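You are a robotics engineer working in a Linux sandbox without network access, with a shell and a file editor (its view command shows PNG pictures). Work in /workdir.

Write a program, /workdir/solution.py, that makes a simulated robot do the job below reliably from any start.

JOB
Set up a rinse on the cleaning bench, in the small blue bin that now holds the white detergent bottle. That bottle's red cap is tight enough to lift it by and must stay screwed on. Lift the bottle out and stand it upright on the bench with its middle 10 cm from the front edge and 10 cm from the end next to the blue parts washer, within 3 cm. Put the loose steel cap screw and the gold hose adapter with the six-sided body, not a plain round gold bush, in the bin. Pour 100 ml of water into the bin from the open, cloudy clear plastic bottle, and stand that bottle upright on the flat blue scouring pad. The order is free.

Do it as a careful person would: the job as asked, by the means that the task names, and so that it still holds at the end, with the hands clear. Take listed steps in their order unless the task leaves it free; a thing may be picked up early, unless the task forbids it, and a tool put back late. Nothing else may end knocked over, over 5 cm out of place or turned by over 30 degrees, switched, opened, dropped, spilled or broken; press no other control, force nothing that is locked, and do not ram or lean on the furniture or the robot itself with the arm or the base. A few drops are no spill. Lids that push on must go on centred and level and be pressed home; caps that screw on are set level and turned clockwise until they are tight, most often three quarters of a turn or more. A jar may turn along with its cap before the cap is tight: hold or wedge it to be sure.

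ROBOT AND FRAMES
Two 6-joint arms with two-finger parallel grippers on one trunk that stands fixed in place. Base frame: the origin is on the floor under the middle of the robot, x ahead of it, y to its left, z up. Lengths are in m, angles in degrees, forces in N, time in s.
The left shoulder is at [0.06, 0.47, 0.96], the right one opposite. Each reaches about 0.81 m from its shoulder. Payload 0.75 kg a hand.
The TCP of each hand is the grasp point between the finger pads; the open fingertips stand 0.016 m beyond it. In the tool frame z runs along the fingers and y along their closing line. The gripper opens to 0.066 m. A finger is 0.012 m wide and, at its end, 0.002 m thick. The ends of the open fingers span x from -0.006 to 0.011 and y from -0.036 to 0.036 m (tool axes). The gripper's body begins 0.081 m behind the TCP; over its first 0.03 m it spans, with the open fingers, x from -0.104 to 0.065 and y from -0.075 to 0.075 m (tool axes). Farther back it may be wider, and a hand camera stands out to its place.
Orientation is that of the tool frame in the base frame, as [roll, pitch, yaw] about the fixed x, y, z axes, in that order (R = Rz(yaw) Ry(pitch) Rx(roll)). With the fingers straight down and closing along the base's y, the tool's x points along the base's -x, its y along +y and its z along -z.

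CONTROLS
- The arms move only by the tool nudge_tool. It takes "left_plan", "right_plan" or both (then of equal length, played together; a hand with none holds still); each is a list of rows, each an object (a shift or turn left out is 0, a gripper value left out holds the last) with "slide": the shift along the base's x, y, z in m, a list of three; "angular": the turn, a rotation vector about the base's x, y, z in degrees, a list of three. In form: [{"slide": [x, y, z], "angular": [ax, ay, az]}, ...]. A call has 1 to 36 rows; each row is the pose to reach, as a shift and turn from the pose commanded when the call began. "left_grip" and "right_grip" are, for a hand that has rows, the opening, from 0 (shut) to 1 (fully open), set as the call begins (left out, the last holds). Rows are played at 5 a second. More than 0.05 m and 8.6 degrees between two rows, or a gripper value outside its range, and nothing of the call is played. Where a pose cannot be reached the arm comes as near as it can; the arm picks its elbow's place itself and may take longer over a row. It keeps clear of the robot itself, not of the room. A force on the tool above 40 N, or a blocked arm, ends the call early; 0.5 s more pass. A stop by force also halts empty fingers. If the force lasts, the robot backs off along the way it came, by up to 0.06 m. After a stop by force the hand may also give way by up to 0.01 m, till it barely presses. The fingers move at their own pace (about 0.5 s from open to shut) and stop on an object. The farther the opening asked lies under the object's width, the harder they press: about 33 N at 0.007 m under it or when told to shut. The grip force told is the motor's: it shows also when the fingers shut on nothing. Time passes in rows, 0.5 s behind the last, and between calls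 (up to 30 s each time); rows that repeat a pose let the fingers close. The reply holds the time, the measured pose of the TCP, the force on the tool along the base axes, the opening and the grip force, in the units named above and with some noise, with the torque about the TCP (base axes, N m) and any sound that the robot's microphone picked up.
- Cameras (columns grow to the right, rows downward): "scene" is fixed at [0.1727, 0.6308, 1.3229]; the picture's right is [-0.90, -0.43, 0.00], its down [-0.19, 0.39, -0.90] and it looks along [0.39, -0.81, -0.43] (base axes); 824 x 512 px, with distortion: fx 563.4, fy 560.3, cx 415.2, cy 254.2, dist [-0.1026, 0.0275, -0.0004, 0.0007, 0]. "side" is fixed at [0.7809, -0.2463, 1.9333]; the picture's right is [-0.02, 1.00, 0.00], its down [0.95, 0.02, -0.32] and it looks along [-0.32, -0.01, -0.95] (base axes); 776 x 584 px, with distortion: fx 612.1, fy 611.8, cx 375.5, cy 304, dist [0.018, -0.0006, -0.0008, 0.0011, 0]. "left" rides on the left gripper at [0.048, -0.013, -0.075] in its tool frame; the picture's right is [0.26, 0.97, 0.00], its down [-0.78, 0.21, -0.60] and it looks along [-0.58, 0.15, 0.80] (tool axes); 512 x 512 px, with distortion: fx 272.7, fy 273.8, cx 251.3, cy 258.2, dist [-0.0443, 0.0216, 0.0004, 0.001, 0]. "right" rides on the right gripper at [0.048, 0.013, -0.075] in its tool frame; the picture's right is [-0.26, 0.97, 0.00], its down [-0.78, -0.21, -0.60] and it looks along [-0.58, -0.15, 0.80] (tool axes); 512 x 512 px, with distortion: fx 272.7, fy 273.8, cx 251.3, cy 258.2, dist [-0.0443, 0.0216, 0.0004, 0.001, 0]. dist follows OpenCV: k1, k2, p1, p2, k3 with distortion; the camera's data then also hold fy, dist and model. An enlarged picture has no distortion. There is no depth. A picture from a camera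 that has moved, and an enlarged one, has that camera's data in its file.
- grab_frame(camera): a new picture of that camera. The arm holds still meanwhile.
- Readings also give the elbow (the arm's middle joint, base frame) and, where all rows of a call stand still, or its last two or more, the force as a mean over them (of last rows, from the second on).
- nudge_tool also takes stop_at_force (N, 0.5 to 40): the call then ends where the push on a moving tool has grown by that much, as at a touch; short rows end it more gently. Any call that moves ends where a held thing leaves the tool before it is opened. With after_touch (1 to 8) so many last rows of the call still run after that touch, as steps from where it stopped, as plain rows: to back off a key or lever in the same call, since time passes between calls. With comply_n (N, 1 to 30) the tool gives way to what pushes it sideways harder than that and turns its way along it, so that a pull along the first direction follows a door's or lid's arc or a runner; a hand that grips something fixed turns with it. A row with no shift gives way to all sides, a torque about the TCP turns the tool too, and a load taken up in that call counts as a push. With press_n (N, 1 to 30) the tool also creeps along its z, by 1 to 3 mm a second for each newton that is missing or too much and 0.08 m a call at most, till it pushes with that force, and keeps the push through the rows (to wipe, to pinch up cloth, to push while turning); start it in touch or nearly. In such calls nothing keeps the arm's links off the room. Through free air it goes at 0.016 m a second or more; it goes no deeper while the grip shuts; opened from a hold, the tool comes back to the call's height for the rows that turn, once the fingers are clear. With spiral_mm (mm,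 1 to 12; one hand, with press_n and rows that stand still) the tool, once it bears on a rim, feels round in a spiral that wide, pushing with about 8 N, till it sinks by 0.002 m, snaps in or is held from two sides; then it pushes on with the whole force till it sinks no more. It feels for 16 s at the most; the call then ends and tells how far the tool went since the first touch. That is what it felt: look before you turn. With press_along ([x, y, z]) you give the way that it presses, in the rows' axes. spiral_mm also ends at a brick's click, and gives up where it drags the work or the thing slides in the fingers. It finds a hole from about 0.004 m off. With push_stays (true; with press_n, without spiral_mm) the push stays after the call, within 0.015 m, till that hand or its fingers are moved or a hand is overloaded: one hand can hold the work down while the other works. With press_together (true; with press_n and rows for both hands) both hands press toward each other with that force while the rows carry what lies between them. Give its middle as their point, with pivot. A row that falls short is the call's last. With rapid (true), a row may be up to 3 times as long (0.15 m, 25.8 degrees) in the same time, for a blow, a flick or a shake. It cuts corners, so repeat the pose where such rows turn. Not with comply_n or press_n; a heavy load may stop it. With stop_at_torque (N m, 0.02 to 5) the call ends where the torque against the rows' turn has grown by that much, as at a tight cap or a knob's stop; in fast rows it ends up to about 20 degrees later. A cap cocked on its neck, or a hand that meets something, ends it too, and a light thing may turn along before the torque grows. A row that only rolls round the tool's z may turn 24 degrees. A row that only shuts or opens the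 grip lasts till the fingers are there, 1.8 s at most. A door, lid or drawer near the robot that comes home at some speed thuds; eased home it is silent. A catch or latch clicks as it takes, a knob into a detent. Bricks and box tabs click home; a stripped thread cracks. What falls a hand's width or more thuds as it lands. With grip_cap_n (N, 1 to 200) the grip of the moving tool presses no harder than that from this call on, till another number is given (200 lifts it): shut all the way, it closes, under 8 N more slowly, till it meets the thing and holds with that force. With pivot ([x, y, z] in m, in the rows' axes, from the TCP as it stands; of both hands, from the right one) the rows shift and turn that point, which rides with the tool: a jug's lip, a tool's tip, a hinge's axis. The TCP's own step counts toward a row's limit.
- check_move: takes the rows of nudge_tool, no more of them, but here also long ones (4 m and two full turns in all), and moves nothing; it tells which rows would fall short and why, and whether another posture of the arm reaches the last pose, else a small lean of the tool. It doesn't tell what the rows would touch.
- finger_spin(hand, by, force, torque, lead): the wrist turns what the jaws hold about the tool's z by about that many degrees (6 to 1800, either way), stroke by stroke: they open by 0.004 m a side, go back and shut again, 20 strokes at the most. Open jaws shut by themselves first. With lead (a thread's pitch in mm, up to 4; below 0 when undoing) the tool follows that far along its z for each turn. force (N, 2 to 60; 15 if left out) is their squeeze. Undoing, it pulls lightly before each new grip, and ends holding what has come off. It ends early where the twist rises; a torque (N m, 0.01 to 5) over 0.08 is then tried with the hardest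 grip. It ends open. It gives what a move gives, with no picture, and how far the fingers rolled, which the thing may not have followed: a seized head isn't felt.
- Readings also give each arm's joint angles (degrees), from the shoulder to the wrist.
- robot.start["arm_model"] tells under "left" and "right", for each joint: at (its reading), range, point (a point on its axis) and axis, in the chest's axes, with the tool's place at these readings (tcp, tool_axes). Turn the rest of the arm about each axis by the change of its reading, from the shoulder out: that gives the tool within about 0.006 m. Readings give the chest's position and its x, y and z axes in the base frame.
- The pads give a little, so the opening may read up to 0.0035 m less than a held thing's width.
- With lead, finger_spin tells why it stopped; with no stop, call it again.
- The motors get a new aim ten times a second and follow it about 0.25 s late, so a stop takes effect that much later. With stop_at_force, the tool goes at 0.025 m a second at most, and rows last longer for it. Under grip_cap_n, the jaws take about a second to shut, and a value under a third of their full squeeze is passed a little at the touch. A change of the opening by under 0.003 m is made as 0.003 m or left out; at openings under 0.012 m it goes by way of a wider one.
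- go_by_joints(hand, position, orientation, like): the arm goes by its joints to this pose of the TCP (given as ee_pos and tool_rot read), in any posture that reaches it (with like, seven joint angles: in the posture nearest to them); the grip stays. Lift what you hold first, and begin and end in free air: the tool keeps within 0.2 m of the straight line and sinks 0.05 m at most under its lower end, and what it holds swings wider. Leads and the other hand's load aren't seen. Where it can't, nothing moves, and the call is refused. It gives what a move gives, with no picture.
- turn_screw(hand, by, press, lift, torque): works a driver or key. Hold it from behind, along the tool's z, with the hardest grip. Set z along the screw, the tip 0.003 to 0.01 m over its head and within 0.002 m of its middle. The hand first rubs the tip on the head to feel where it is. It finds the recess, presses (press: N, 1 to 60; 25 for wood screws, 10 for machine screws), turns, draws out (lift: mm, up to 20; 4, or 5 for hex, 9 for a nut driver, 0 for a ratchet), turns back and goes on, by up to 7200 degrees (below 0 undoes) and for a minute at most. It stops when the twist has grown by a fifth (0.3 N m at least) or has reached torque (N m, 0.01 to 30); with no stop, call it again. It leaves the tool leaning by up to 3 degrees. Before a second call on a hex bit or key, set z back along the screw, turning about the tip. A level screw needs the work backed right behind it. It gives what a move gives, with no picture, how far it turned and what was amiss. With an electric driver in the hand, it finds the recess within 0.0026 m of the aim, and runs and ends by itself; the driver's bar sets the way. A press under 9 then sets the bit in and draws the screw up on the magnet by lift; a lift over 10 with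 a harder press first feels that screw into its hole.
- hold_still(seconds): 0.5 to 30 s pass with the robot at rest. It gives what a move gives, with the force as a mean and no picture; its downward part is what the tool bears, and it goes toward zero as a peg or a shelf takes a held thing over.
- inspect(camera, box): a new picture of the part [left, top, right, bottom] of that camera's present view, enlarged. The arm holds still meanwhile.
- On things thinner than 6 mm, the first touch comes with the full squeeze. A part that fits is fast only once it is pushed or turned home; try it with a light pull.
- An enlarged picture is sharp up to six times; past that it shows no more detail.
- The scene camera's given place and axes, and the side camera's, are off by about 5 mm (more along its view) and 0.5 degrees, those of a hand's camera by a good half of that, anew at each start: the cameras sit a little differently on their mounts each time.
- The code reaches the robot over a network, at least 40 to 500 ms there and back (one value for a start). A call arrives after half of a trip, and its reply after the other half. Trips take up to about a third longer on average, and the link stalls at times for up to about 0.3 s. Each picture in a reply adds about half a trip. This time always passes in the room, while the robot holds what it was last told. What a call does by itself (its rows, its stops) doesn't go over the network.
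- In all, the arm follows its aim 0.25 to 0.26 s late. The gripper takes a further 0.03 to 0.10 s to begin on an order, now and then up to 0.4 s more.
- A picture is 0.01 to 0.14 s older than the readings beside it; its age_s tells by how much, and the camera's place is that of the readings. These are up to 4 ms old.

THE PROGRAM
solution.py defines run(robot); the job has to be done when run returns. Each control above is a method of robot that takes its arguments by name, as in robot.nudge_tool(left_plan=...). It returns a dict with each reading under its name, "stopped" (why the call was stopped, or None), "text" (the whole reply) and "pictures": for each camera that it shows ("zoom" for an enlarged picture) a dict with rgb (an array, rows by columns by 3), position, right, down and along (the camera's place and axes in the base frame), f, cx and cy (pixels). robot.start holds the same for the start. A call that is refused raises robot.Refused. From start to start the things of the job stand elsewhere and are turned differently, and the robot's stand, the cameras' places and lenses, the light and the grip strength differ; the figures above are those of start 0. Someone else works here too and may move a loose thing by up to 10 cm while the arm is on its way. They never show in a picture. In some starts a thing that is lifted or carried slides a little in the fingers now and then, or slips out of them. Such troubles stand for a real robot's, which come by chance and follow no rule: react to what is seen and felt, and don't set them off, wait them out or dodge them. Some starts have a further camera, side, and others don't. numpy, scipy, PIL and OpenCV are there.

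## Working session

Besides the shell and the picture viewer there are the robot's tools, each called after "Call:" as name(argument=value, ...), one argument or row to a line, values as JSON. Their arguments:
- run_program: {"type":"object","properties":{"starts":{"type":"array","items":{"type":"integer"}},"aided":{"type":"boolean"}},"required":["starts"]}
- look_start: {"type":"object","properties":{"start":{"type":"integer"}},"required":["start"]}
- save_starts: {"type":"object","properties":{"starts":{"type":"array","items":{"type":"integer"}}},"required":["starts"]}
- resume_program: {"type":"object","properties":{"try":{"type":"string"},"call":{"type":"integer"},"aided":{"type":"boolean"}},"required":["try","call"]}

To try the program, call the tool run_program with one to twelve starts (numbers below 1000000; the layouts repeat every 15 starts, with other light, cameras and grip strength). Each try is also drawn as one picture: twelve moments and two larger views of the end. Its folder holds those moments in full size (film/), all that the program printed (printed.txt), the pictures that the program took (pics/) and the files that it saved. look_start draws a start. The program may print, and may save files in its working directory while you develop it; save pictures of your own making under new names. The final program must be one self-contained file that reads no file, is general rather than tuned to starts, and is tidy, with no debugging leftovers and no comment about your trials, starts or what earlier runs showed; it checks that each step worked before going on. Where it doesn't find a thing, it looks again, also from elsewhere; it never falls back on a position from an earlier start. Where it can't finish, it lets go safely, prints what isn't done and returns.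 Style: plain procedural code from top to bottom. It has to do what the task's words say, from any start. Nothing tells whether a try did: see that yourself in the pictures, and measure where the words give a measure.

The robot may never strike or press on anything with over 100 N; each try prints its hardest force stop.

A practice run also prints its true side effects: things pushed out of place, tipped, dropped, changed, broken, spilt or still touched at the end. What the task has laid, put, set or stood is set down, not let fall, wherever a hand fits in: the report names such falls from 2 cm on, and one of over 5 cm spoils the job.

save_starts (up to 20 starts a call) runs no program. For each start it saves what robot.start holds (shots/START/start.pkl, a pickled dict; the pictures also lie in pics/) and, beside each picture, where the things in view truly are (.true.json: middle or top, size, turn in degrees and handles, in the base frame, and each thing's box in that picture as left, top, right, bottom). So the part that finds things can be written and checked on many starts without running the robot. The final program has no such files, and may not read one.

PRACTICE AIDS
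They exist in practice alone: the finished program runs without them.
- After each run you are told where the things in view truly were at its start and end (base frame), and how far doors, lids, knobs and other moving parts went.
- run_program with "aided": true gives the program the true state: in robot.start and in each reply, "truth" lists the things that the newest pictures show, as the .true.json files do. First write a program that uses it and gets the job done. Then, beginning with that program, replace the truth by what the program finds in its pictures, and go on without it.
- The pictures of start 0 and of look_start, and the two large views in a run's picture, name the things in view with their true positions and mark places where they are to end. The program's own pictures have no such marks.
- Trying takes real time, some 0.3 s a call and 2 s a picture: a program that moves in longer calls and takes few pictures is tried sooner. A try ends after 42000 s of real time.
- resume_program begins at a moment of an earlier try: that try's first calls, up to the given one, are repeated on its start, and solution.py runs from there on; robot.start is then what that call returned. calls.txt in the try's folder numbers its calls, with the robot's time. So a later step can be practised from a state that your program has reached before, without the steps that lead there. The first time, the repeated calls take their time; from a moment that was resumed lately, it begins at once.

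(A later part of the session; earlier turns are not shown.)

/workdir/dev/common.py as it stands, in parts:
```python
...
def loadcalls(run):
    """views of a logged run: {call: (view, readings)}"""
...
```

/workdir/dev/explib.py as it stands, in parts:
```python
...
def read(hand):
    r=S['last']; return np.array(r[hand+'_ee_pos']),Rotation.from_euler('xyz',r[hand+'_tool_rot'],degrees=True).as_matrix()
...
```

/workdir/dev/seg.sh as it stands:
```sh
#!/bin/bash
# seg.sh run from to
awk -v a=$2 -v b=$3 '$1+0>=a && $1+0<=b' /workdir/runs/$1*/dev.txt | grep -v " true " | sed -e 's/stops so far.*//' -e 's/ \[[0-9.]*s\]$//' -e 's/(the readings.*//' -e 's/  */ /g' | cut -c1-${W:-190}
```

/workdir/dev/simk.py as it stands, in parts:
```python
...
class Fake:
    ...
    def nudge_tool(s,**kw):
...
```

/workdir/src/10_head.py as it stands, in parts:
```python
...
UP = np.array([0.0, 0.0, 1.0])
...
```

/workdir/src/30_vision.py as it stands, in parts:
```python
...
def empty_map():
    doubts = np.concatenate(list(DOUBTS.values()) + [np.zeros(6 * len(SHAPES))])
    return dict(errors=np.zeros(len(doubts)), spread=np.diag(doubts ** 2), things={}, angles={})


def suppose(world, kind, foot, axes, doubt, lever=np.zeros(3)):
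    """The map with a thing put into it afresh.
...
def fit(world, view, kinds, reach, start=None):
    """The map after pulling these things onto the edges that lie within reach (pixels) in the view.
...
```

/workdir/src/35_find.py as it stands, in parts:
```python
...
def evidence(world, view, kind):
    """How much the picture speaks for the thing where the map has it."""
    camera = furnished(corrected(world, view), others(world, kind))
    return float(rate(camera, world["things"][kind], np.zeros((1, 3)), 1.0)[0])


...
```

```bash
cd /workdir; W=260 dev/seg.sh 022_start100 340 379 | grep -v "^[0-9]* settle" | grep -v -E "^3(4[89]|5[0-9]|6[01]) "; W=260 dev/seg.sh 022_start100 175 180; cat runs/023_start100/printed.txt | cut -c1-260 | head -20
```

```text
340 track right det(393,203,0|-62|t0) pad(560,211,-0|163|t0) ben(288,303,-2|0|t0) wat(348,95,-2|40|t0) sup [28, 41, 29, 61] strain -5
340 route right room 0.054 via [[0.33, -0.12, 1.06], [0.32, -0.25, 1.11], [0.3, -0.36, 1.17]]
341 r nudge 35 t834 [ 0.3068 -0.354 1.1598] q [ 26 -25 97 -1 91 -6] F [ 1. 2. -8.] w 0.066 0.1 
341 best_grasp left water bottle at [0.35 0.1 0.82] room 0.040 z [ 0.85 -0.19 -0.5 ] x [-0.49 0.11 -0.87]
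341 best_grasp left water bottle at [0.35 0.1 0.82] room 0.040 z [ 0.85 -0.19 -0.5 ] x [-0.49 0.11 -0.87]
341 route left room 0.063 via [[0.19, 0.2, 1.09], [0.23, 0.18, 1.06], [0.25, 0.12, 1.04]]
342 l nudge 15 t839 [0.253 0.1078 1.0185] q [ 85 -1 117 -65 61 104] F [ 1. -2. 6.] w 0.066 0.1 
343 l nudge 3 {'left_grip': 1.0} t840 [0.2531 0.1075 1.0182] q [ 85 0 117 -65 61 104] F [-0. -0. 6.] w 0.066 0.1 
344 track left det(393,203,0|-62|t0) pad(560,211,-0|163|t0) wat(349,96,-3|42|t0) bin(488,-70,0|2|t0) sup [28, 13, 27, 41] strain 8
345 l nudge 4 t843 [0.2843 0.101 1.0105] q [ 80 2 117 -72 57 106] F [-2. -2. 6.] w 0.066 0.0 
346 track left det(393,202,0|-62|t0) pad(560,211,-0|163|t0) bin(488,-70,0|2|t0) sup [25, 11, 21] strain 1 MISSED ['water bottle']
346 lose LOST water bottle
346 TROUBLE the water bottle is not to be found
346 route left room 0.058 via [[0.26, 0.18, 1.05], [0.2, 0.2, 1.1], [0.13, 0.21, 1.17]]
347 l nudge 16 t847 [0.1325 0.2023 1.1402] q [ 76 -24 100 -1 89 -1] F [-1. -1. -9.] w 0.066 0.0 
347 attempt STEP ENDS the water bottle is not to be found
362 track scene det(394,203,0|-61|t0) pad(560,210,-0|163|t0) bin(488,-70,-0|2|t0) wat(349,96,1|-0|t0) sup [41, 47, 27, 27] strain 1 MISSED ['bench']
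362 best_grasp left water bottle at [0.35 0.1 0.82] room 0.041 z [ 0.87 -0.03 -0.5 ] x [-0.5 0.02 -0.87]
362 best_grasp left water bottle at [0.35 0.1 0.82] room 0.041 z [ 0.87 -0.03 -0.5 ] x [-0.5 0.02 -0.87]
362 route left room 0.064 via [[0.18, 0.2, 1.08], [0.23, 0.16, 1.06], [0.25, 0.1, 1.04]]
363 l nudge 17 t873 [0.2531 0.0971 1.0175] q [ 86 7 108 -61 72 106] F [-1. 12. -1.] w 0.066 0.1 
364 l nudge 3 {'left_grip': 1.0} t874 [0.2533 0.0964 1.0179] q [ 86 7 108 -61 72 106] F [-1. 10. -0.] w 0.066 0.0 
365 track left det(394,202,-0|-61|t0) bin(488,-70,-0|2|t0) wat(349,97,1|-0|t0) sup [37, 24, 39] strain -4
366 l nudge 3 t876 [0.2833 0.0898 1.0142] q [ 82 9 107 -66 69 108] F [-2. 10. 2.] w 0.066 0.0 
367 track left det(394,202,-0|-61|t0) pad(560,210,-0|163|t0) bin(488,-70,-0|2|t0) wat(349,97,1|-0|t0) sup [31, 5, 23, 44] strain 1
368 l nudge 3 t878 [0.3127 0.087 0.9974] q [ 78 12 108 -69 64 110] F [ 0. -4. 6.] w 0.066 0.1 
369 l nudge 1 t878 [0.3127 0.0894 0.9916] q [ 78 12 108 -70 63 111] F [-0. -4. 6.] w 0.066 0.0 
370 track left det(394,202,-0|-61|t0) bin(488,-70,-0|2|t0) wat(349,97,1|-0|t0) sup [21, 24, 56] strain 1
371 l nudge 3 t880 [0.3423 0.0908 0.964 ] q [ 74 16 109 -73 59 113] F [-2. 5. 2.] w 0.066 0.1 
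372 l nudge 1 t881 [0.3422 0.0905 0.9635] q [ 74 16 109 -73 59 113] F [-4. 15. 0.] w 0.066 0.0 
373 l nudge 1 t882 [0.3427 0.0885 0.9652] q [ 74 16 108 -73 59 112] F [-3. 15. 0.] w 0.066 0.0 
374 track left bin(488,-70,-0|2|t0) wat(349,97,1|-0|t0) sup [17, 53] strain 0
375 l nudge 3 {'left_grip': 0.0} t884 [0.3432 0.0881 0.9661] q [ 74 16 108 -73 59 112] F [-3. 14. 1.] w 0.0548 27.0 
376 l nudge 6 t886 [0.3438 0.0859 1.0113] q [ 74 13 102 -67 63 100] F [-1. 3. -0.] w 0.0 21.6 stopped in row 6 (left hand): the held thing left the tool; the commanded pose is now the measured one 
376 TROUBLE the left hand has lost its load
376 lose LOST water bottle
377 l nudge 3 {'left_grip': 1.0} t888 [0.3438 0.0859 1.0113] q [ 74 13 102 -67 63 100] F [-1. -0. 1.] w 0.0658 0.0 
377 route left room 0.047 via [[0.29, 0.17, 1.05], [0.22, 0.2, 1.09], [0.13, 0.21, 1.17]]
378 l nudge 16 t893 [0.1301 0.2017 1.1443] q [ 75 -26 101 0 86 -1] F [-1. 0. -9.] w 0.0658 0.0 
378 attempt STEP ENDS the left hand has lost its load
379 r nudge 6 t894 [ 0.394 -0.2317 1.16 ] q [36 -6 81 -1 78 -4] F [-11. -9. -12.] w 0.066 0.0 
175 track right det(394,199,-0|-61|t0) ada(314,19,-0|20|t0) pad(562,209,-0|163|t0) wat(485,61,1|-0|t0) sup [19, 36, 29, 8] strain -14
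175 settle True err [ 0.9 -0.1 -1.2] [-0.4 0.1 -0.1]
176 r nudge 3 {'right_grip': 0.0} t429 [0.3153 0.0105 0.8536] q [62 33 83 -1 46 -5] F [ -7. -14. 2.] w 0.0196 27.1 
177 r nudge 6 t431 [ 0.3081 -0.003 0.8927] q [62 28 83 -1 52 -5] F [2. 5. 2.] w 0.0 20.4 stopped in row 6 (right hand): the held thing left the tool; the commanded pose is now the measured one 
177 TROUBLE the right hand has lost its load
177 lose LOST adapter
178 r nudge 3 {'right_grip': 0.5242424242424242} t433 [ 0.308 -0.0029 0.8926] q [62 28 83 -1 52 -5] F [0. 2. 0.] w 0.035 0.0 
178 route right room 0.040 via [[0.29, -0.13, 0.98], [0.29, -0.24, 1.07], [0.3, -0.36, 1.17]]
179 r nudge 16 t438 [ 0.3054 -0.3585 1.1571] q [ 25 -26 98 -1 90 -4] F [ 2. 2. -10.] w 0.035 0.0 
180 r nudge 3 {'right_grip': 1.0} t439 [ 0.3049 -0.3591 1.1586] q [ 25 -26 98 -1 90 -4] F [ 2. 2. -5.] w 0.066 0.0 
180 attempt STEP ENDS the right hand has lost its load
clock: 886.2
left_ee_pos: [0.3439, 0.0859, 1.0112]
left_tool_rot: [173.4, 59.2, 170.8]
left_ft_force: [-2.0, 4.1, 0.1]
l
start t 886.2 [0.31, 0.191, 0.86] [0.08, 0.079, 0.142] [0.804, 0.916]
look t None [0.309, 0.19, 0.86] [0.08, 0.079, 0.142] [0.804, 0.916]
377 t 888.4 [0.308, 0.19, 0.86] [0.08, 0.079, 0.142] [0.804, 0.915]
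look t None [0.308, 0.19, 0.86] [0.08, 0.079, 0.142] [0.804, 0.915]
378 t 892.5 [0.308, 0.19, 0.86] [0.08, 0.079, 0.142] [0.804, 0.915]
look t None [0.308, 0.19, 0.86] [0.08, 0.079, 0.142] [0.804, 0.915]
```

View /workdir/start0/pics/000_side.png

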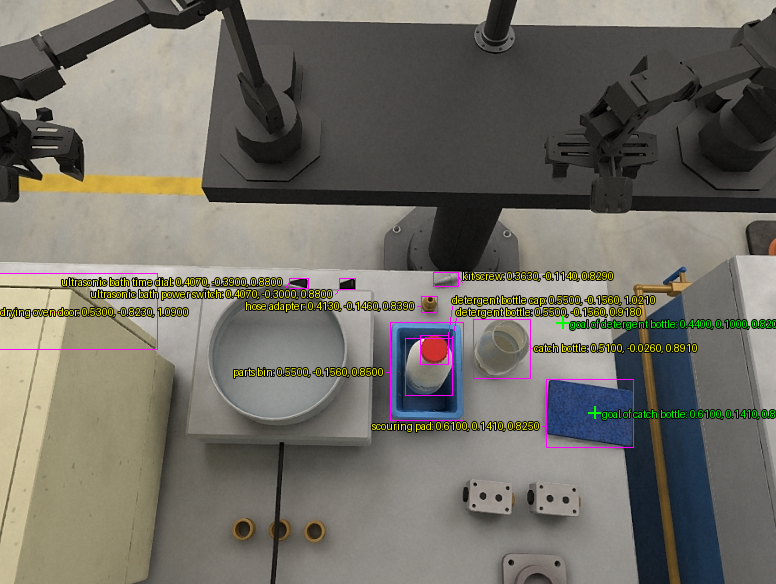

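```bash
cd /workdir; cp -r src old/src_024; cat > solution.py <<'EOF'
def run(robot):
    rows = [dict(slide=[0, 0, 0], angular=[0, 0, 0])] * 3
    def show(tag, r): print(tag, r['clock'], 'R', r['right_width'], r['right_finger_force'], 'L', r['left_width'], r['left_finger_force'], r['stopped'])
    show('left shut', robot.nudge_tool(left_plan=rows, left_grip=0.0, grip_cap_n=200))
    for grip, cap in ((0.0, 200), (0.0, 11), (None, None), (0.0, 200), (0.0, 20), (0.0, 11), (1.0, 200), (0.0, 200)):
        extra = {} if grip is None else dict(right_grip=grip, grip_cap_n=cap)
        show(f'grip {grip} cap {cap}', robot.nudge_tool(right_plan=rows, **extra))
EOF
```

```text
(no output)
```

Call:
run_program(
  starts=[0],
  aided=true,
)

```text
start 0: the program ran to its end; ended at 12 s after 9 calls; force stops 0; side effects: none; picture: runs/025_start0/film.png
truly, at the start (base frame, m): detergent bottle middle [0.55, -0.156, 0.918], turned 90.0 degrees; cleaning bench top top [0.51, 0.0, 0.82], turned -90.0 degrees; hose adapter middle [0.413, -0.146, 0.839], turned 33.0 degrees; parts bin middle [0.55, -0.156, 0.85], turned 90.0 degrees; kit screw middle [0.363, -0.114, 0.829], turned -73.0 degrees; catch bottle middle [0.51, -0.026, 0.891], turned 90.0 degrees; scouring pad middle [0.61, 0.141, 0.825], turned 83.0 degrees; drying oven door middle [0.53, -0.823, 1.09], turned to 0.0 degrees (shut 0.0, open 105.0); drying oven time dial middle [0.527, -0.77, 0.882], turned to -0.0 degrees (shut 0.0, open 120.0); drying oven power switch middle [0.527, -0.67, 0.882], turned to -0.0 degrees (shut 0.0, open 90.0); drying oven start button middle [0.53, -0.905, 0.868], slid to -0.0 (shut 0.0, open 0.004); detergent bottle cap middle [0.55, -0.156,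 1.021], turned 90.0 degrees; ultrasonic bath start button middle [0.41, -0.46, 0.868], slid to -0.0 (shut 0.0, open 0.004); ultrasonic bath time dial middle [0.407, -0.39, 0.88], turned to -0.0 degrees (shut 0.0, open 120.0); ultrasonic bath power switch middle [0.407, -0.3, 0.88], turned to -0.0 degrees (shut 0.0, open 90.0)
truly, at the end (base frame, m): detergent bottle middle [0.55, -0.156, 0.918], turned 90.0 degrees; cleaning bench top top [0.51, 0.0, 0.82], turned -90.0 degrees; hose adapter middle [0.413, -0.146, 0.839], turned 33.0 degrees; parts bin middle [0.55, -0.156, 0.85], turned 90.0 degrees; kit screw middle [0.363, -0.114, 0.829], turned -73.0 degrees; catch bottle middle [0.51, -0.026, 0.891], turned 90.0 degrees; scouring pad middle [0.61, 0.141, 0.825], turned 83.0 degrees; drying oven door middle [0.53, -0.823, 1.09], turned to 0.0 degrees (shut 0.0, open 105.0); detergent bottle cap middle [0.55, -0.156, 1.021], turned 90.0 degrees; ultrasonic bath time dial middle [0.407, -0.39, 0.88], turned to -0.0 degrees (shut 0.0, open 120.0); ultrasonic bath power switch middle [0.407, -0.3, 0.88], turned to -0.0 degrees (shut 0.0, open 90.0)
truly, parts that move: drying oven door turns from 0 (shut) to 105 (open) degrees: 0 at the start, 0 to 0 on the way, 0 at the end; drying oven time dial turns from 0 (shut) to 120 (open) degrees: -0 at the start, -0 to -0 on the way, -0 at the end; drying oven power switch turns from 0 (shut) to 90 (open) degrees: -0 at the start, -0 to -0 on the way, -0 at the end; drying oven start button slides from 0 (shut) to 4 (open) mm: -0 at the start, -0 to -0 on the way, -0 at the end; ultrasonic bath start button slides from 0 (shut) to 4 (open) mm: -0 at the start, -0 to -0 on the way, -0 at the end; ultrasonic bath time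 dial turns from 0 (shut) to 120 (open) degrees: -0 at the start, -0 to -0 on the way, -0 at the end; ultrasonic bath power switch turns from 0 (shut) to 90 (open) degrees: -0 at the start, -0 to -0 on the way, -0 at the end
left shut 1.4 R 0.066 0.0 L 0.0 24.4 None
grip 0.0 cap 200 3.0 R 0.0 25.9 L 0.0 24.9 None
grip 0.0 cap 11 4.2 R 0.0 25.5 L 0.0 24.7 None
grip None cap None 5.3 R 0.0 25.1 L 0.0 24.0 None
grip 0.0 cap 200 6.5 R 0.0 24.8 L 0.0 24.4 None
grip 0.0 cap 20 7.7 R 0.0 25.1 L 0.0 24.5 None
grip 0.0 cap 11 8.9 R 0.0 25.1 L 0.0 24.7 None
grip 1.0 cap 200 10.4 R 0.0658 0.0 L 0.0 24.3 None
grip 0.0 cap 200 12.2 R 0.0 25.7 L 0.0 25.0 None
```

```bash
cd /workdir; for r in 022_start101 022_start103 022_start102; do grep -m1 "_grip': 0.0" runs/$r/dev.txt | cut -c1-170; done; cat > solution.py <<'EOF'
def run(robot):
    rows = [dict(slide=[0, 0, 0], angular=[0, 0, 0])] * 3
    hand = min(("left", "right"), key=lambda h: robot.start[h + '_width'])
    w = robot.start[hand + '_width']
    print(hand, w, robot.start[hand + '_finger_force'])
    def do(tag, opening, cap):
        extra = {}
        if opening is not None: extra[hand + '_grip'] = opening / 0.066
        if cap is not None: extra['grip_cap_n'] = cap
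        r = robot.nudge_tool(**{hand + '_plan': rows}, **extra)
        print(tag, opening and round(opening, 4), cap, 't', r['clock'], 'w', r[hand + '_width'], 'f', r[hand + '_finger_force'], r['stopped'])
    do('ease', 0.0, 11); do('wait', None, None)
    do('tight', 0.0, 200); do('ease no grip', None, 11); do('tight no grip', None, 200)
    do('open', w + 0.006, 200); do('capped shut', 0.0, 11); do('wait', None, None)
    do('raise', 0.0, 20); do('tight', 0.0, 200); do('wait', None, None)
    do('by place', w - 0.001, 200); do('capped shut', 0.0, 11); do('wait', None, None); do('tight', 0.0, 200)
EOF
```

```text
27   r nudge 3 {'right_grip': 0.0} t76 [ 0.4946 -0.1608  1.0137] q [  50   14  110 -104   43  -57] F [-6. -7.  0.] w 0.0365 33.0  
27   r nudge 3 {'right_grip': 0.0} t74 [ 0.5023 -0.1727  1.008 ] q [  48   14  110 -102   43  -58] F [-8. -9. -0.] w 0.0353 32.9  
28   r nudge 3 {'right_grip': 0.0} t78 [ 0.5509 -0.1326  1.0151] q [  44   21  100 -112   31  -60] F [-9. -8.  0.] w 0.0363 33.3  
```

Call:
resume_program(
  try="022_start103",
  call=27,
  aided=true,
)

```text
start 103: the program ran to its end; ended at 94 s after 15 calls; force stops 0; side effects: detergent cap is still touched; picture: runs/026_start103/film.png
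truly, at the start (base frame, m): detergent bottle middle [0.5, -0.17, 0.918], turned 90.0 degrees; cleaning bench top top [0.46, 0.0, 0.82], turned -90.0 degrees; hose adapter middle [0.345, -0.048, 0.839], turned 142.0 degrees; parts bin middle [0.5, -0.17, 0.85], turned 90.0 degrees; kit screw middle [0.374, -0.127, 0.829], turned 68.0 degrees; catch bottle middle [0.473, -0.023, 0.891], turned -87.0 degrees; scouring pad middle [0.57, 0.122, 0.825], turned 114.0 degrees; detergent bottle cap middle [0.5, -0.17, 1.021], turned 90.0 degrees; ultrasonic bath power switch middle [0.357, -0.3, 0.88], turned to -0.0 degrees (shut 0.0, open 90.0); ultrasonic bath time dial middle [0.357, -0.39, 0.88], turned to -0.0 degrees (shut 0.0, open 120.0); ultrasonic bath start button middle [0.359, -0.46, 0.868], slid to -0.0 (shut 0.0, open 0.004); cleaning bench clean rag drawer middle [0.448, -0.35, 0.696], slid to -0.0 (shut 0.0, open 0.336)
truly, at the end (base frame, m): detergent bottle middle [0.499, -0.168, 0.918], turned 89.0 degrees; cleaning bench top top [0.46, 0.0, 0.82], turned -90.0 degrees; hose adapter middle [0.345, -0.048, 0.839], turned 142.0 degrees; parts bin middle [0.5, -0.17, 0.85], turned 90.0 degrees; kit screw middle [0.374, -0.127, 0.829], turned 68.0 degrees; catch bottle middle [0.473, -0.023, 0.891], turned -87.0 degrees; scouring pad middle [0.57, 0.122, 0.825], turned 114.0 degrees; detergent bottle cap middle [0.5, -0.167, 1.022], turned 89.0 degrees; ultrasonic bath power switch middle [0.357, -0.3, 0.88], turned to -0.0 degrees (shut 0.0, open 90.0); oily valve block middle [0.71, -0.064, 0.845], turned -95.0 degrees; oily valve block middle [0.711, 0.046, 0.845], turned -94.0 degrees; oily bush middle [0.771, -0.341, 0.835], turned -93.0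 degrees; cleaning bench clean rag drawer middle [0.448, -0.35, 0.696], slid to -0.0 (shut 0.0, open 0.336); oily bush middle [0.77, -0.399, 0.835], turned -75.0 degrees; oily bearing cover middle [0.85, 0.01, 0.836], turned -90.0 degrees; oily bush middle [0.77, -0.46, 0.835], turned 47.0 degrees
truly, parts that move: ultrasonic bath power switch turns from 0 (shut) to 90 (open) degrees: -0 at the start, -0 to -0 on the way, -0 at the end; ultrasonic bath time dial turns from 0 (shut) to 120 (open) degrees: -0 at the start, -0 to -0 on the way, -0 at the end; ultrasonic bath start button slides from 0 (shut) to 4 (open) mm: -0 at the start, -0 to -0 on the way, -0 at the end; cleaning bench clean rag drawer slides from 0 (shut) to 336 (open) mm: -0 at the start, -0 to -0 on the way, -0 at the end
right 0.0353 32.7
ease 0.0 11 t 75.3 w 0.036 f 11.7 None
wait None None t 76.5 w 0.036 f 11.5 None
tight 0.0 200 t 77.8 w 0.0357 f 32.0 None
ease no grip None 11 t 79.1 w 0.036 f 11.2 None
tight no grip None 200 t 80.3 w 0.0357 f 32.1 None
open 0.0413 200 t 82.6 w 0.0415 f 0.0 None
capped shut 0.0 11 t 84.3 w 0.0357 f 9.6 None
wait None None t 85.5 w 0.0357 f 10.2 None
raise 0.0 20 t 86.8 w 0.0357 f 18.9 None
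tight 0.0 200 t 88.0 w 0.0353 f 32.3 None
wait None None t 89.3 w 0.0353 f 32.3 None
by place 0.0343 200 t 90.5 w 0.0357 f 8.9 None
capped shut 0.0 11 t 91.8 w 0.0357 f 8.3 None
wait None None t 93.1 w 0.0357 f 9.3 None
tight 0.0 200 t 94.3 w 0.0353 f 31.2 None
```

```bash
cd /workdir; grep -n -B7 "LOST water" runs/022_start101/dev.txt | cut -c1-200 | head -12; cat > dev/t_ev.py <<'EOF'
# evidence/seen of the bottles and small parts in the hand views near them, from logged maps
exec(open('/workdir/dev/common.py').read())
for run in sys.argv[1:]:
    D,start,V,get=loadcalls(run); out=[]
    for n,cam,things,conf,missed in D['marks']:
        if n not in V or V[n][0]=='scene' or D['calls'][n-1][0]!='grab_frame': continue
        if sum(m[0]==n for m in D['marks'])>1: continue
        for k in ('water bottle',):
            if k not in things: continue
            d=np.linalg.norm(things[k]['foot']+0.13*UP-cam['position'])
            if d>0.24 or d<0.075: continue
            view=dict(get(n)[0],**cam); w=dict(empty_map(),things=things)
            w=suppose(w,k,things[k]['foot'],things[k]['axes'],[0.002,0.001,0.2,1]); w['spread'][:30]=0; w['spread'][:,:30]=0
            t=fit(w,view,[k],6); th=t['things'][k]
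            if th['seen']>0: out.append('%d%s%s:%.2f/%.2f/%d'%(n,V[n][0][0],'!' if k in missed else '',evidence(t,view,k)/th['seen'],th['seen'],th['support']))
    print(run,' '.join(out))
EOF
python dev/t_ev.py 022_start100 022_start101 022_start102 022_start103 020_start1 2>&1 | cut -c1-900
```

```text
240-165   r nudge 30  t408 [ 0.3118 -0.3511  1.1648] q [ 25 -25  97   0  89  -1] F [ -0.   2. -10.] w 0.066 0.1  
241-165 best_grasp left water bottle at [ 0.35 -0.01  0.82] room 0.027 z [ 0.81 -0.45 -0.37] x [-0.33  0.18 -0.93] [0.3s]
242-165 best_grasp left water bottle at [ 0.35 -0.01  0.82] room 0.027 z [ 0.81 -0.45 -0.37] x [-0.33  0.18 -0.93] [0.3s]
243-165 route left room 0.057 via [[0.21, 0.19, 1.1], [0.26, 0.14, 1.07], [0.26, 0.04, 1.03]] [0.7s]
244-166   l nudge 16  t413 [0.2562 0.0395 1.0354] q [ 85   4 116 -88  51 118] F [-1. 10.  1.] w 0.066 0.0  
245-167   l nudge 3 {'left_grip': 1.0} t414 [0.256  0.0384 1.0349] q [ 85   5 116 -88  51 118] F [-1. 10.  2.] w 0.066 0.1  
246-168 track left det(392,102,1|38|t0) bin(498,-172,0|-1|t0) pad(593,58,0|87|t0) sup [27, 16, 19] strain 3 [3.1s]
247:168 lose LOST water bottle [0.0s]
022_start100 20l:0.89/0.13/10 22l:0.80/0.14/6 24l:0.91/0.03/6 40l:1.47/0.05/3 42l:0.88/0.14/11 44l:0.67/0.27/19 58l:0.77/0.36/26 60l:0.93/0.23/17 62l:1.05/0.07/5 87r:0.67/0.09/7 150r!:0.17/0.05/3 212r:0.67/0.19/12 214r!:0.66/0.20/12 217r:0.58/0.05/4 223r:0.60/0.10/7 226r:0.49/1.00/65 228r:0.59/0.97/63 230r:0.50/0.94/62 232r:0.58/0.73/58 236r:0.45/0.57/46 238r:0.59/0.55/49 240r:0.48/0.55/48 248r:0.49/0.55/47 259r:0.49/0.56/43 270r:0.49/0.58/46 281r:0.60/0.57/47 292r:0.53/0.58/43 303r:0.55/0.59/45 314r:0.51/0.59/46 325r:0.53/0.58/47 326r:0.45/0.58/45 328r:0.45/0.57/44 330r:0.39/0.56/47 332r:0.50/0.57/47 340r:0.44/0.99/62 344l:0.32/0.65/27 346l!:0.17/0.47/26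 365l:0.36/0.66/38 367l:0.39/0.48/44 370l:0.46/0.45/57 374l:0.50/0.36/53 412l!:-0.10/1.00/22 477l!:-0.14/1.00/20
022_start101 51r:0.90/0.17/12 54r:0.71/0.12/10 56r:0.73/0.04/7 63r:0.85/0.07/9 78r:1.04/0.02/6 80r:0.96/0.02/6 89r:1.20/0.02/6 92r:0.61/0.05/8 94r:0.64/0.04/9 106r:0.56/1.00/61 108r:0.52/1.00/57 110r:0.54/0.95/60 112r:0.59/0.73/58 116r:0.63/0.56/46 118r:0.65/0.56/46 120r:0.58/0.55/45 128r:0.49/0.57/44 139r:0.42/0.56/39 150r:0.50/0.57/44 151r:0.51/0.57/43 153r:0.53/0.56/43 155r:0.46/0.55/41 164r:0.44/1.00/53 168l:0.23/0.41/29 187l:0.49/0.42/30 189l:0.49/0.42/47 191l:0.51/0.40/57 193l:0.51/0.42/56 197l:0.54/0.34/55 199l:0.56/0.35/50 200l:0.53/0.36/50 202l:0.49/0.35/49 204l:0.39/0.35/51 206l:0.46/0.36/53 215l:0.47/0.40/43
022_start102 24r:0.88/0.15/10 26r:0.65/0.13/8 130r!:1.03/0.08/5 133r:0.58/0.33/21 135r:0.58/0.26/19 137r:0.61/0.07/11 144r:0.80/0.15/15 147r:0.55/1.00/64 150r:0.52/0.99/60 152r:0.54/0.95/56 154r:0.54/0.76/54 158r:0.64/0.58/41 160r:0.60/0.58/48 162r:0.62/0.58/47 171r:0.53/0.59/51 182r:0.60/0.59/49 193r:0.63/0.60/47 204r:0.63/0.59/46 215r:0.51/0.58/41 216r:0.52/0.59/43 218r:0.66/0.59/41 220r:0.45/0.60/43 222r:0.44/0.60/42 229r:0.43/1.00/59 233l:0.54/1.00/62 235l:0.36/0.98/52 237l:0.31/0.95/50 239l:0.35/0.76/53 243l:0.55/0.56/46 245l:0.72/0.54/45 246l:0.68/0.54/45 248l:0.68/0.54/46 250l:0.61/0.54/44 252l:0.70/0.54/43 254l:0.70/0.54/46 261l:0.69/1.00/74
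022_start103 24r:0.83/0.12/7 26r:0.81/0.10/8 66r!:0.32/0.07/2 68r!:0.28/0.05/1 80r:0.65/0.30/19 83r:0.82/0.25/16 86r:0.74/0.26/16 89r:0.75/0.12/12 95r:0.62/0.12/15 97r:0.48/0.09/14 100r:0.73/0.03/9 107r:0.48/0.05/11 110r:0.48/1.00/60 113r:0.50/1.00/56 115r:0.53/0.97/61 117r:0.55/0.85/59 121r:0.54/0.60/41 123r:0.56/0.60/40 125r:0.60/0.58/42 133r:0.69/0.55/40 144r:0.64/0.55/41 155r:0.57/0.56/41 166r:0.74/0.55/41 167r:0.68/0.58/43 169r:0.61/0.58/43 171r:0.67/0.60/45 173r:0.67/0.59/44 175r:0.64/0.58/43 183r:0.60/1.00/72 187l:0.48/0.47/35 189l:0.55/0.41/44 191l:0.51/0.39/53 193l:0.53/0.40/62 197l:0.49/0.35/46 199l:0.52/0.35/50 200l:0.54/0.35/51 202l:0.63/0.35/53 204l:0.52/0.34/49 206l:0.47/0.35/49 215l:0.43/0.39/41
020_start1 39r:0.61/0.20/14 41r:0.52/0.21/13 73r:0.80/0.14/12 76r:0.62/0.18/12 78r:0.79/0.12/11 80r:0.83/0.06/10 87r:0.66/0.10/11 108l:0.39/0.56/34 110l:0.49/0.46/43 112l:0.42/0.45/49 114l:0.41/0.37/51 119l:0.43/0.33/47 121l:0.44/0.36/45 122l:0.42/0.36/46 124l:0.51/0.36/47 126l:0.28/0.39/44 128l:0.26/0.40/42 130l:0.41/0.37/44 132l:0.49/0.35/45 134l:0.41/0.37/49 139l:0.45/0.47/47 143r:0.45/1.00/61 145r:0.54/1.00/57 147r:0.49/0.96/54 149r:0.36/0.78/51 153r:0.24/0.58/41 155r:0.50/0.56/45 157r:0.50/0.56/40 167r:0.53/0.58/45 179r:0.52/0.58/43 191r:0.54/0.57/45 192r:0.55/0.57/45 194r:0.61/0.58/46 196r:0.49/0.63/44 198r:0.63/0.62/48 205r:0.34/1.00/64 209l:0.34/1.00/60 211l:0.43/1.00/60 213l:0.42/0.95/58 215l:0.46/0.75/50 219l:0.63/0.58/46 221l:0.64/0.59/50 222l:0.62/0.60/52 224l:0.60/0.60/51 226l:0.61/0.59/47 228l:0.62/0.57/48 230l:0.60/0.58/49 238l:0.58/1.00/73
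```

```bash
cd /workdir; W=200 dev/seg.sh 022_start101 153 192 | grep -E "track" | grep -v "^1(7|8[0-3])" | cut -c1-170 | sed -n '1,5p;12,20p'; cat dev/v.py | head -30; python dev/v.py 022_start101 168 187 H500 C2
```

```text
153 track right det(392,102,1|38|t0) bin(498,-172,0|-1|t0) pad(592,59,0|87|t0) ben(289,200,-3|-0|t0) wat(345,-9,37|6|t1) sup [14, 14, 28, 16, 42] strain 1
155 track right det(392,102,1|39|t0) bin(498,-172,0|-1|t0) pad(592,59,0|87|t0) ben(289,200,-3|-0|t0) wat(343,-7,22|6|t1) sup [10, 16, 32, 17, 41] strain 1
164 track right det(392,102,1|38|t0) bin(498,-172,0|-1|t0) pad(592,59,0|87|t0) ben(289,201,-3|-0|t0) wat(347,-8,-3|2|t0) sup [33, 22, 37, 14, 54] strain 2
168 track left det(392,102,1|38|t0) bin(498,-172,0|-1|t0) pad(593,58,0|87|t0) sup [27, 16, 19] strain 3
183 track right det(392,102,1|38|t0) bin(498,-172,0|-1|t0) pad(593,59,0|87|t0) ben(290,200,-3|-0|t0) sup [21, 33, 34, 7] strain 1
187 track left det(393,102,1|38|t0) bin(499,-173,0|-1|t0) pad(593,58,0|87|t1) wat(345,-8,0|-0|t0) sup [27, 14, 21, 25] strain 3
189 track left det(393,101,1|38|t0) bin(499,-172,0|-1|t0) pad(593,58,0|87|t0) wat(345,-8,1|-0|t0) sup [17, 14, 16, 44] strain 10
191 track left det(393,100,1|38|t0) bin(499,-172,0|-1|t0) pad(593,58,0|87|t0) wat(345,-8,1|-0|t0) sup [18, 13, 17, 58] strain 4
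# v.py run call [call...] : overlays of the tracked map on the pictures of these calls
exec(open('/workdir/dev/common.py').read())
a=sys.argv[1:]; raw='raw' in a; a=[x for x in a if x!='raw']; H=440; cols=3
for x in list(a):
    if x.startswith('H'): H=int(x[1:]); a.remove(x)
    elif x.startswith('C'): cols=int(x[1:]); a.remove(x)
D=pickle.load(open(glob.glob(f'/workdir/runs/{a[0]}*')[0]+'/calls.pkl','rb')); ims=[]
for n in map(int,a[1:]):
    name,kw,r=D['calls'][n-1]; pic=dict(list(r['pictures'].values())[0]); pic['rgb']=cv2.imdecode(pic['rgb'][1],1)
    v=view_of(pic); im=pic['rgb'].copy(); M=[m for m in D['marks'] if m[0]==n]
    if M and not raw:
        _,c,things,conf,miss=M[-1]; v=dict(v,**c); v.pop('free',None); im=cv2.resize(im,None,fx=1.5,fy=1.5)
        for k,t in things.items():
            if (t['foot']+0.1*UP-v['position'])@v['axes'][:,2]>0: draw(v,[t],im,(0,255,0) if k in conf else (255,0,0) if k in miss else (255,0,255),1.5)
    if pic['down'][2]>0: im=np.ascontiguousarray(im[::-1,::-1])
    cv2.putText(im,f'{n} {kw["camera"]}',(5,25),0,0.8,(255,255,0),2); ims.append(im)
sheet(ims,cols,H)
```

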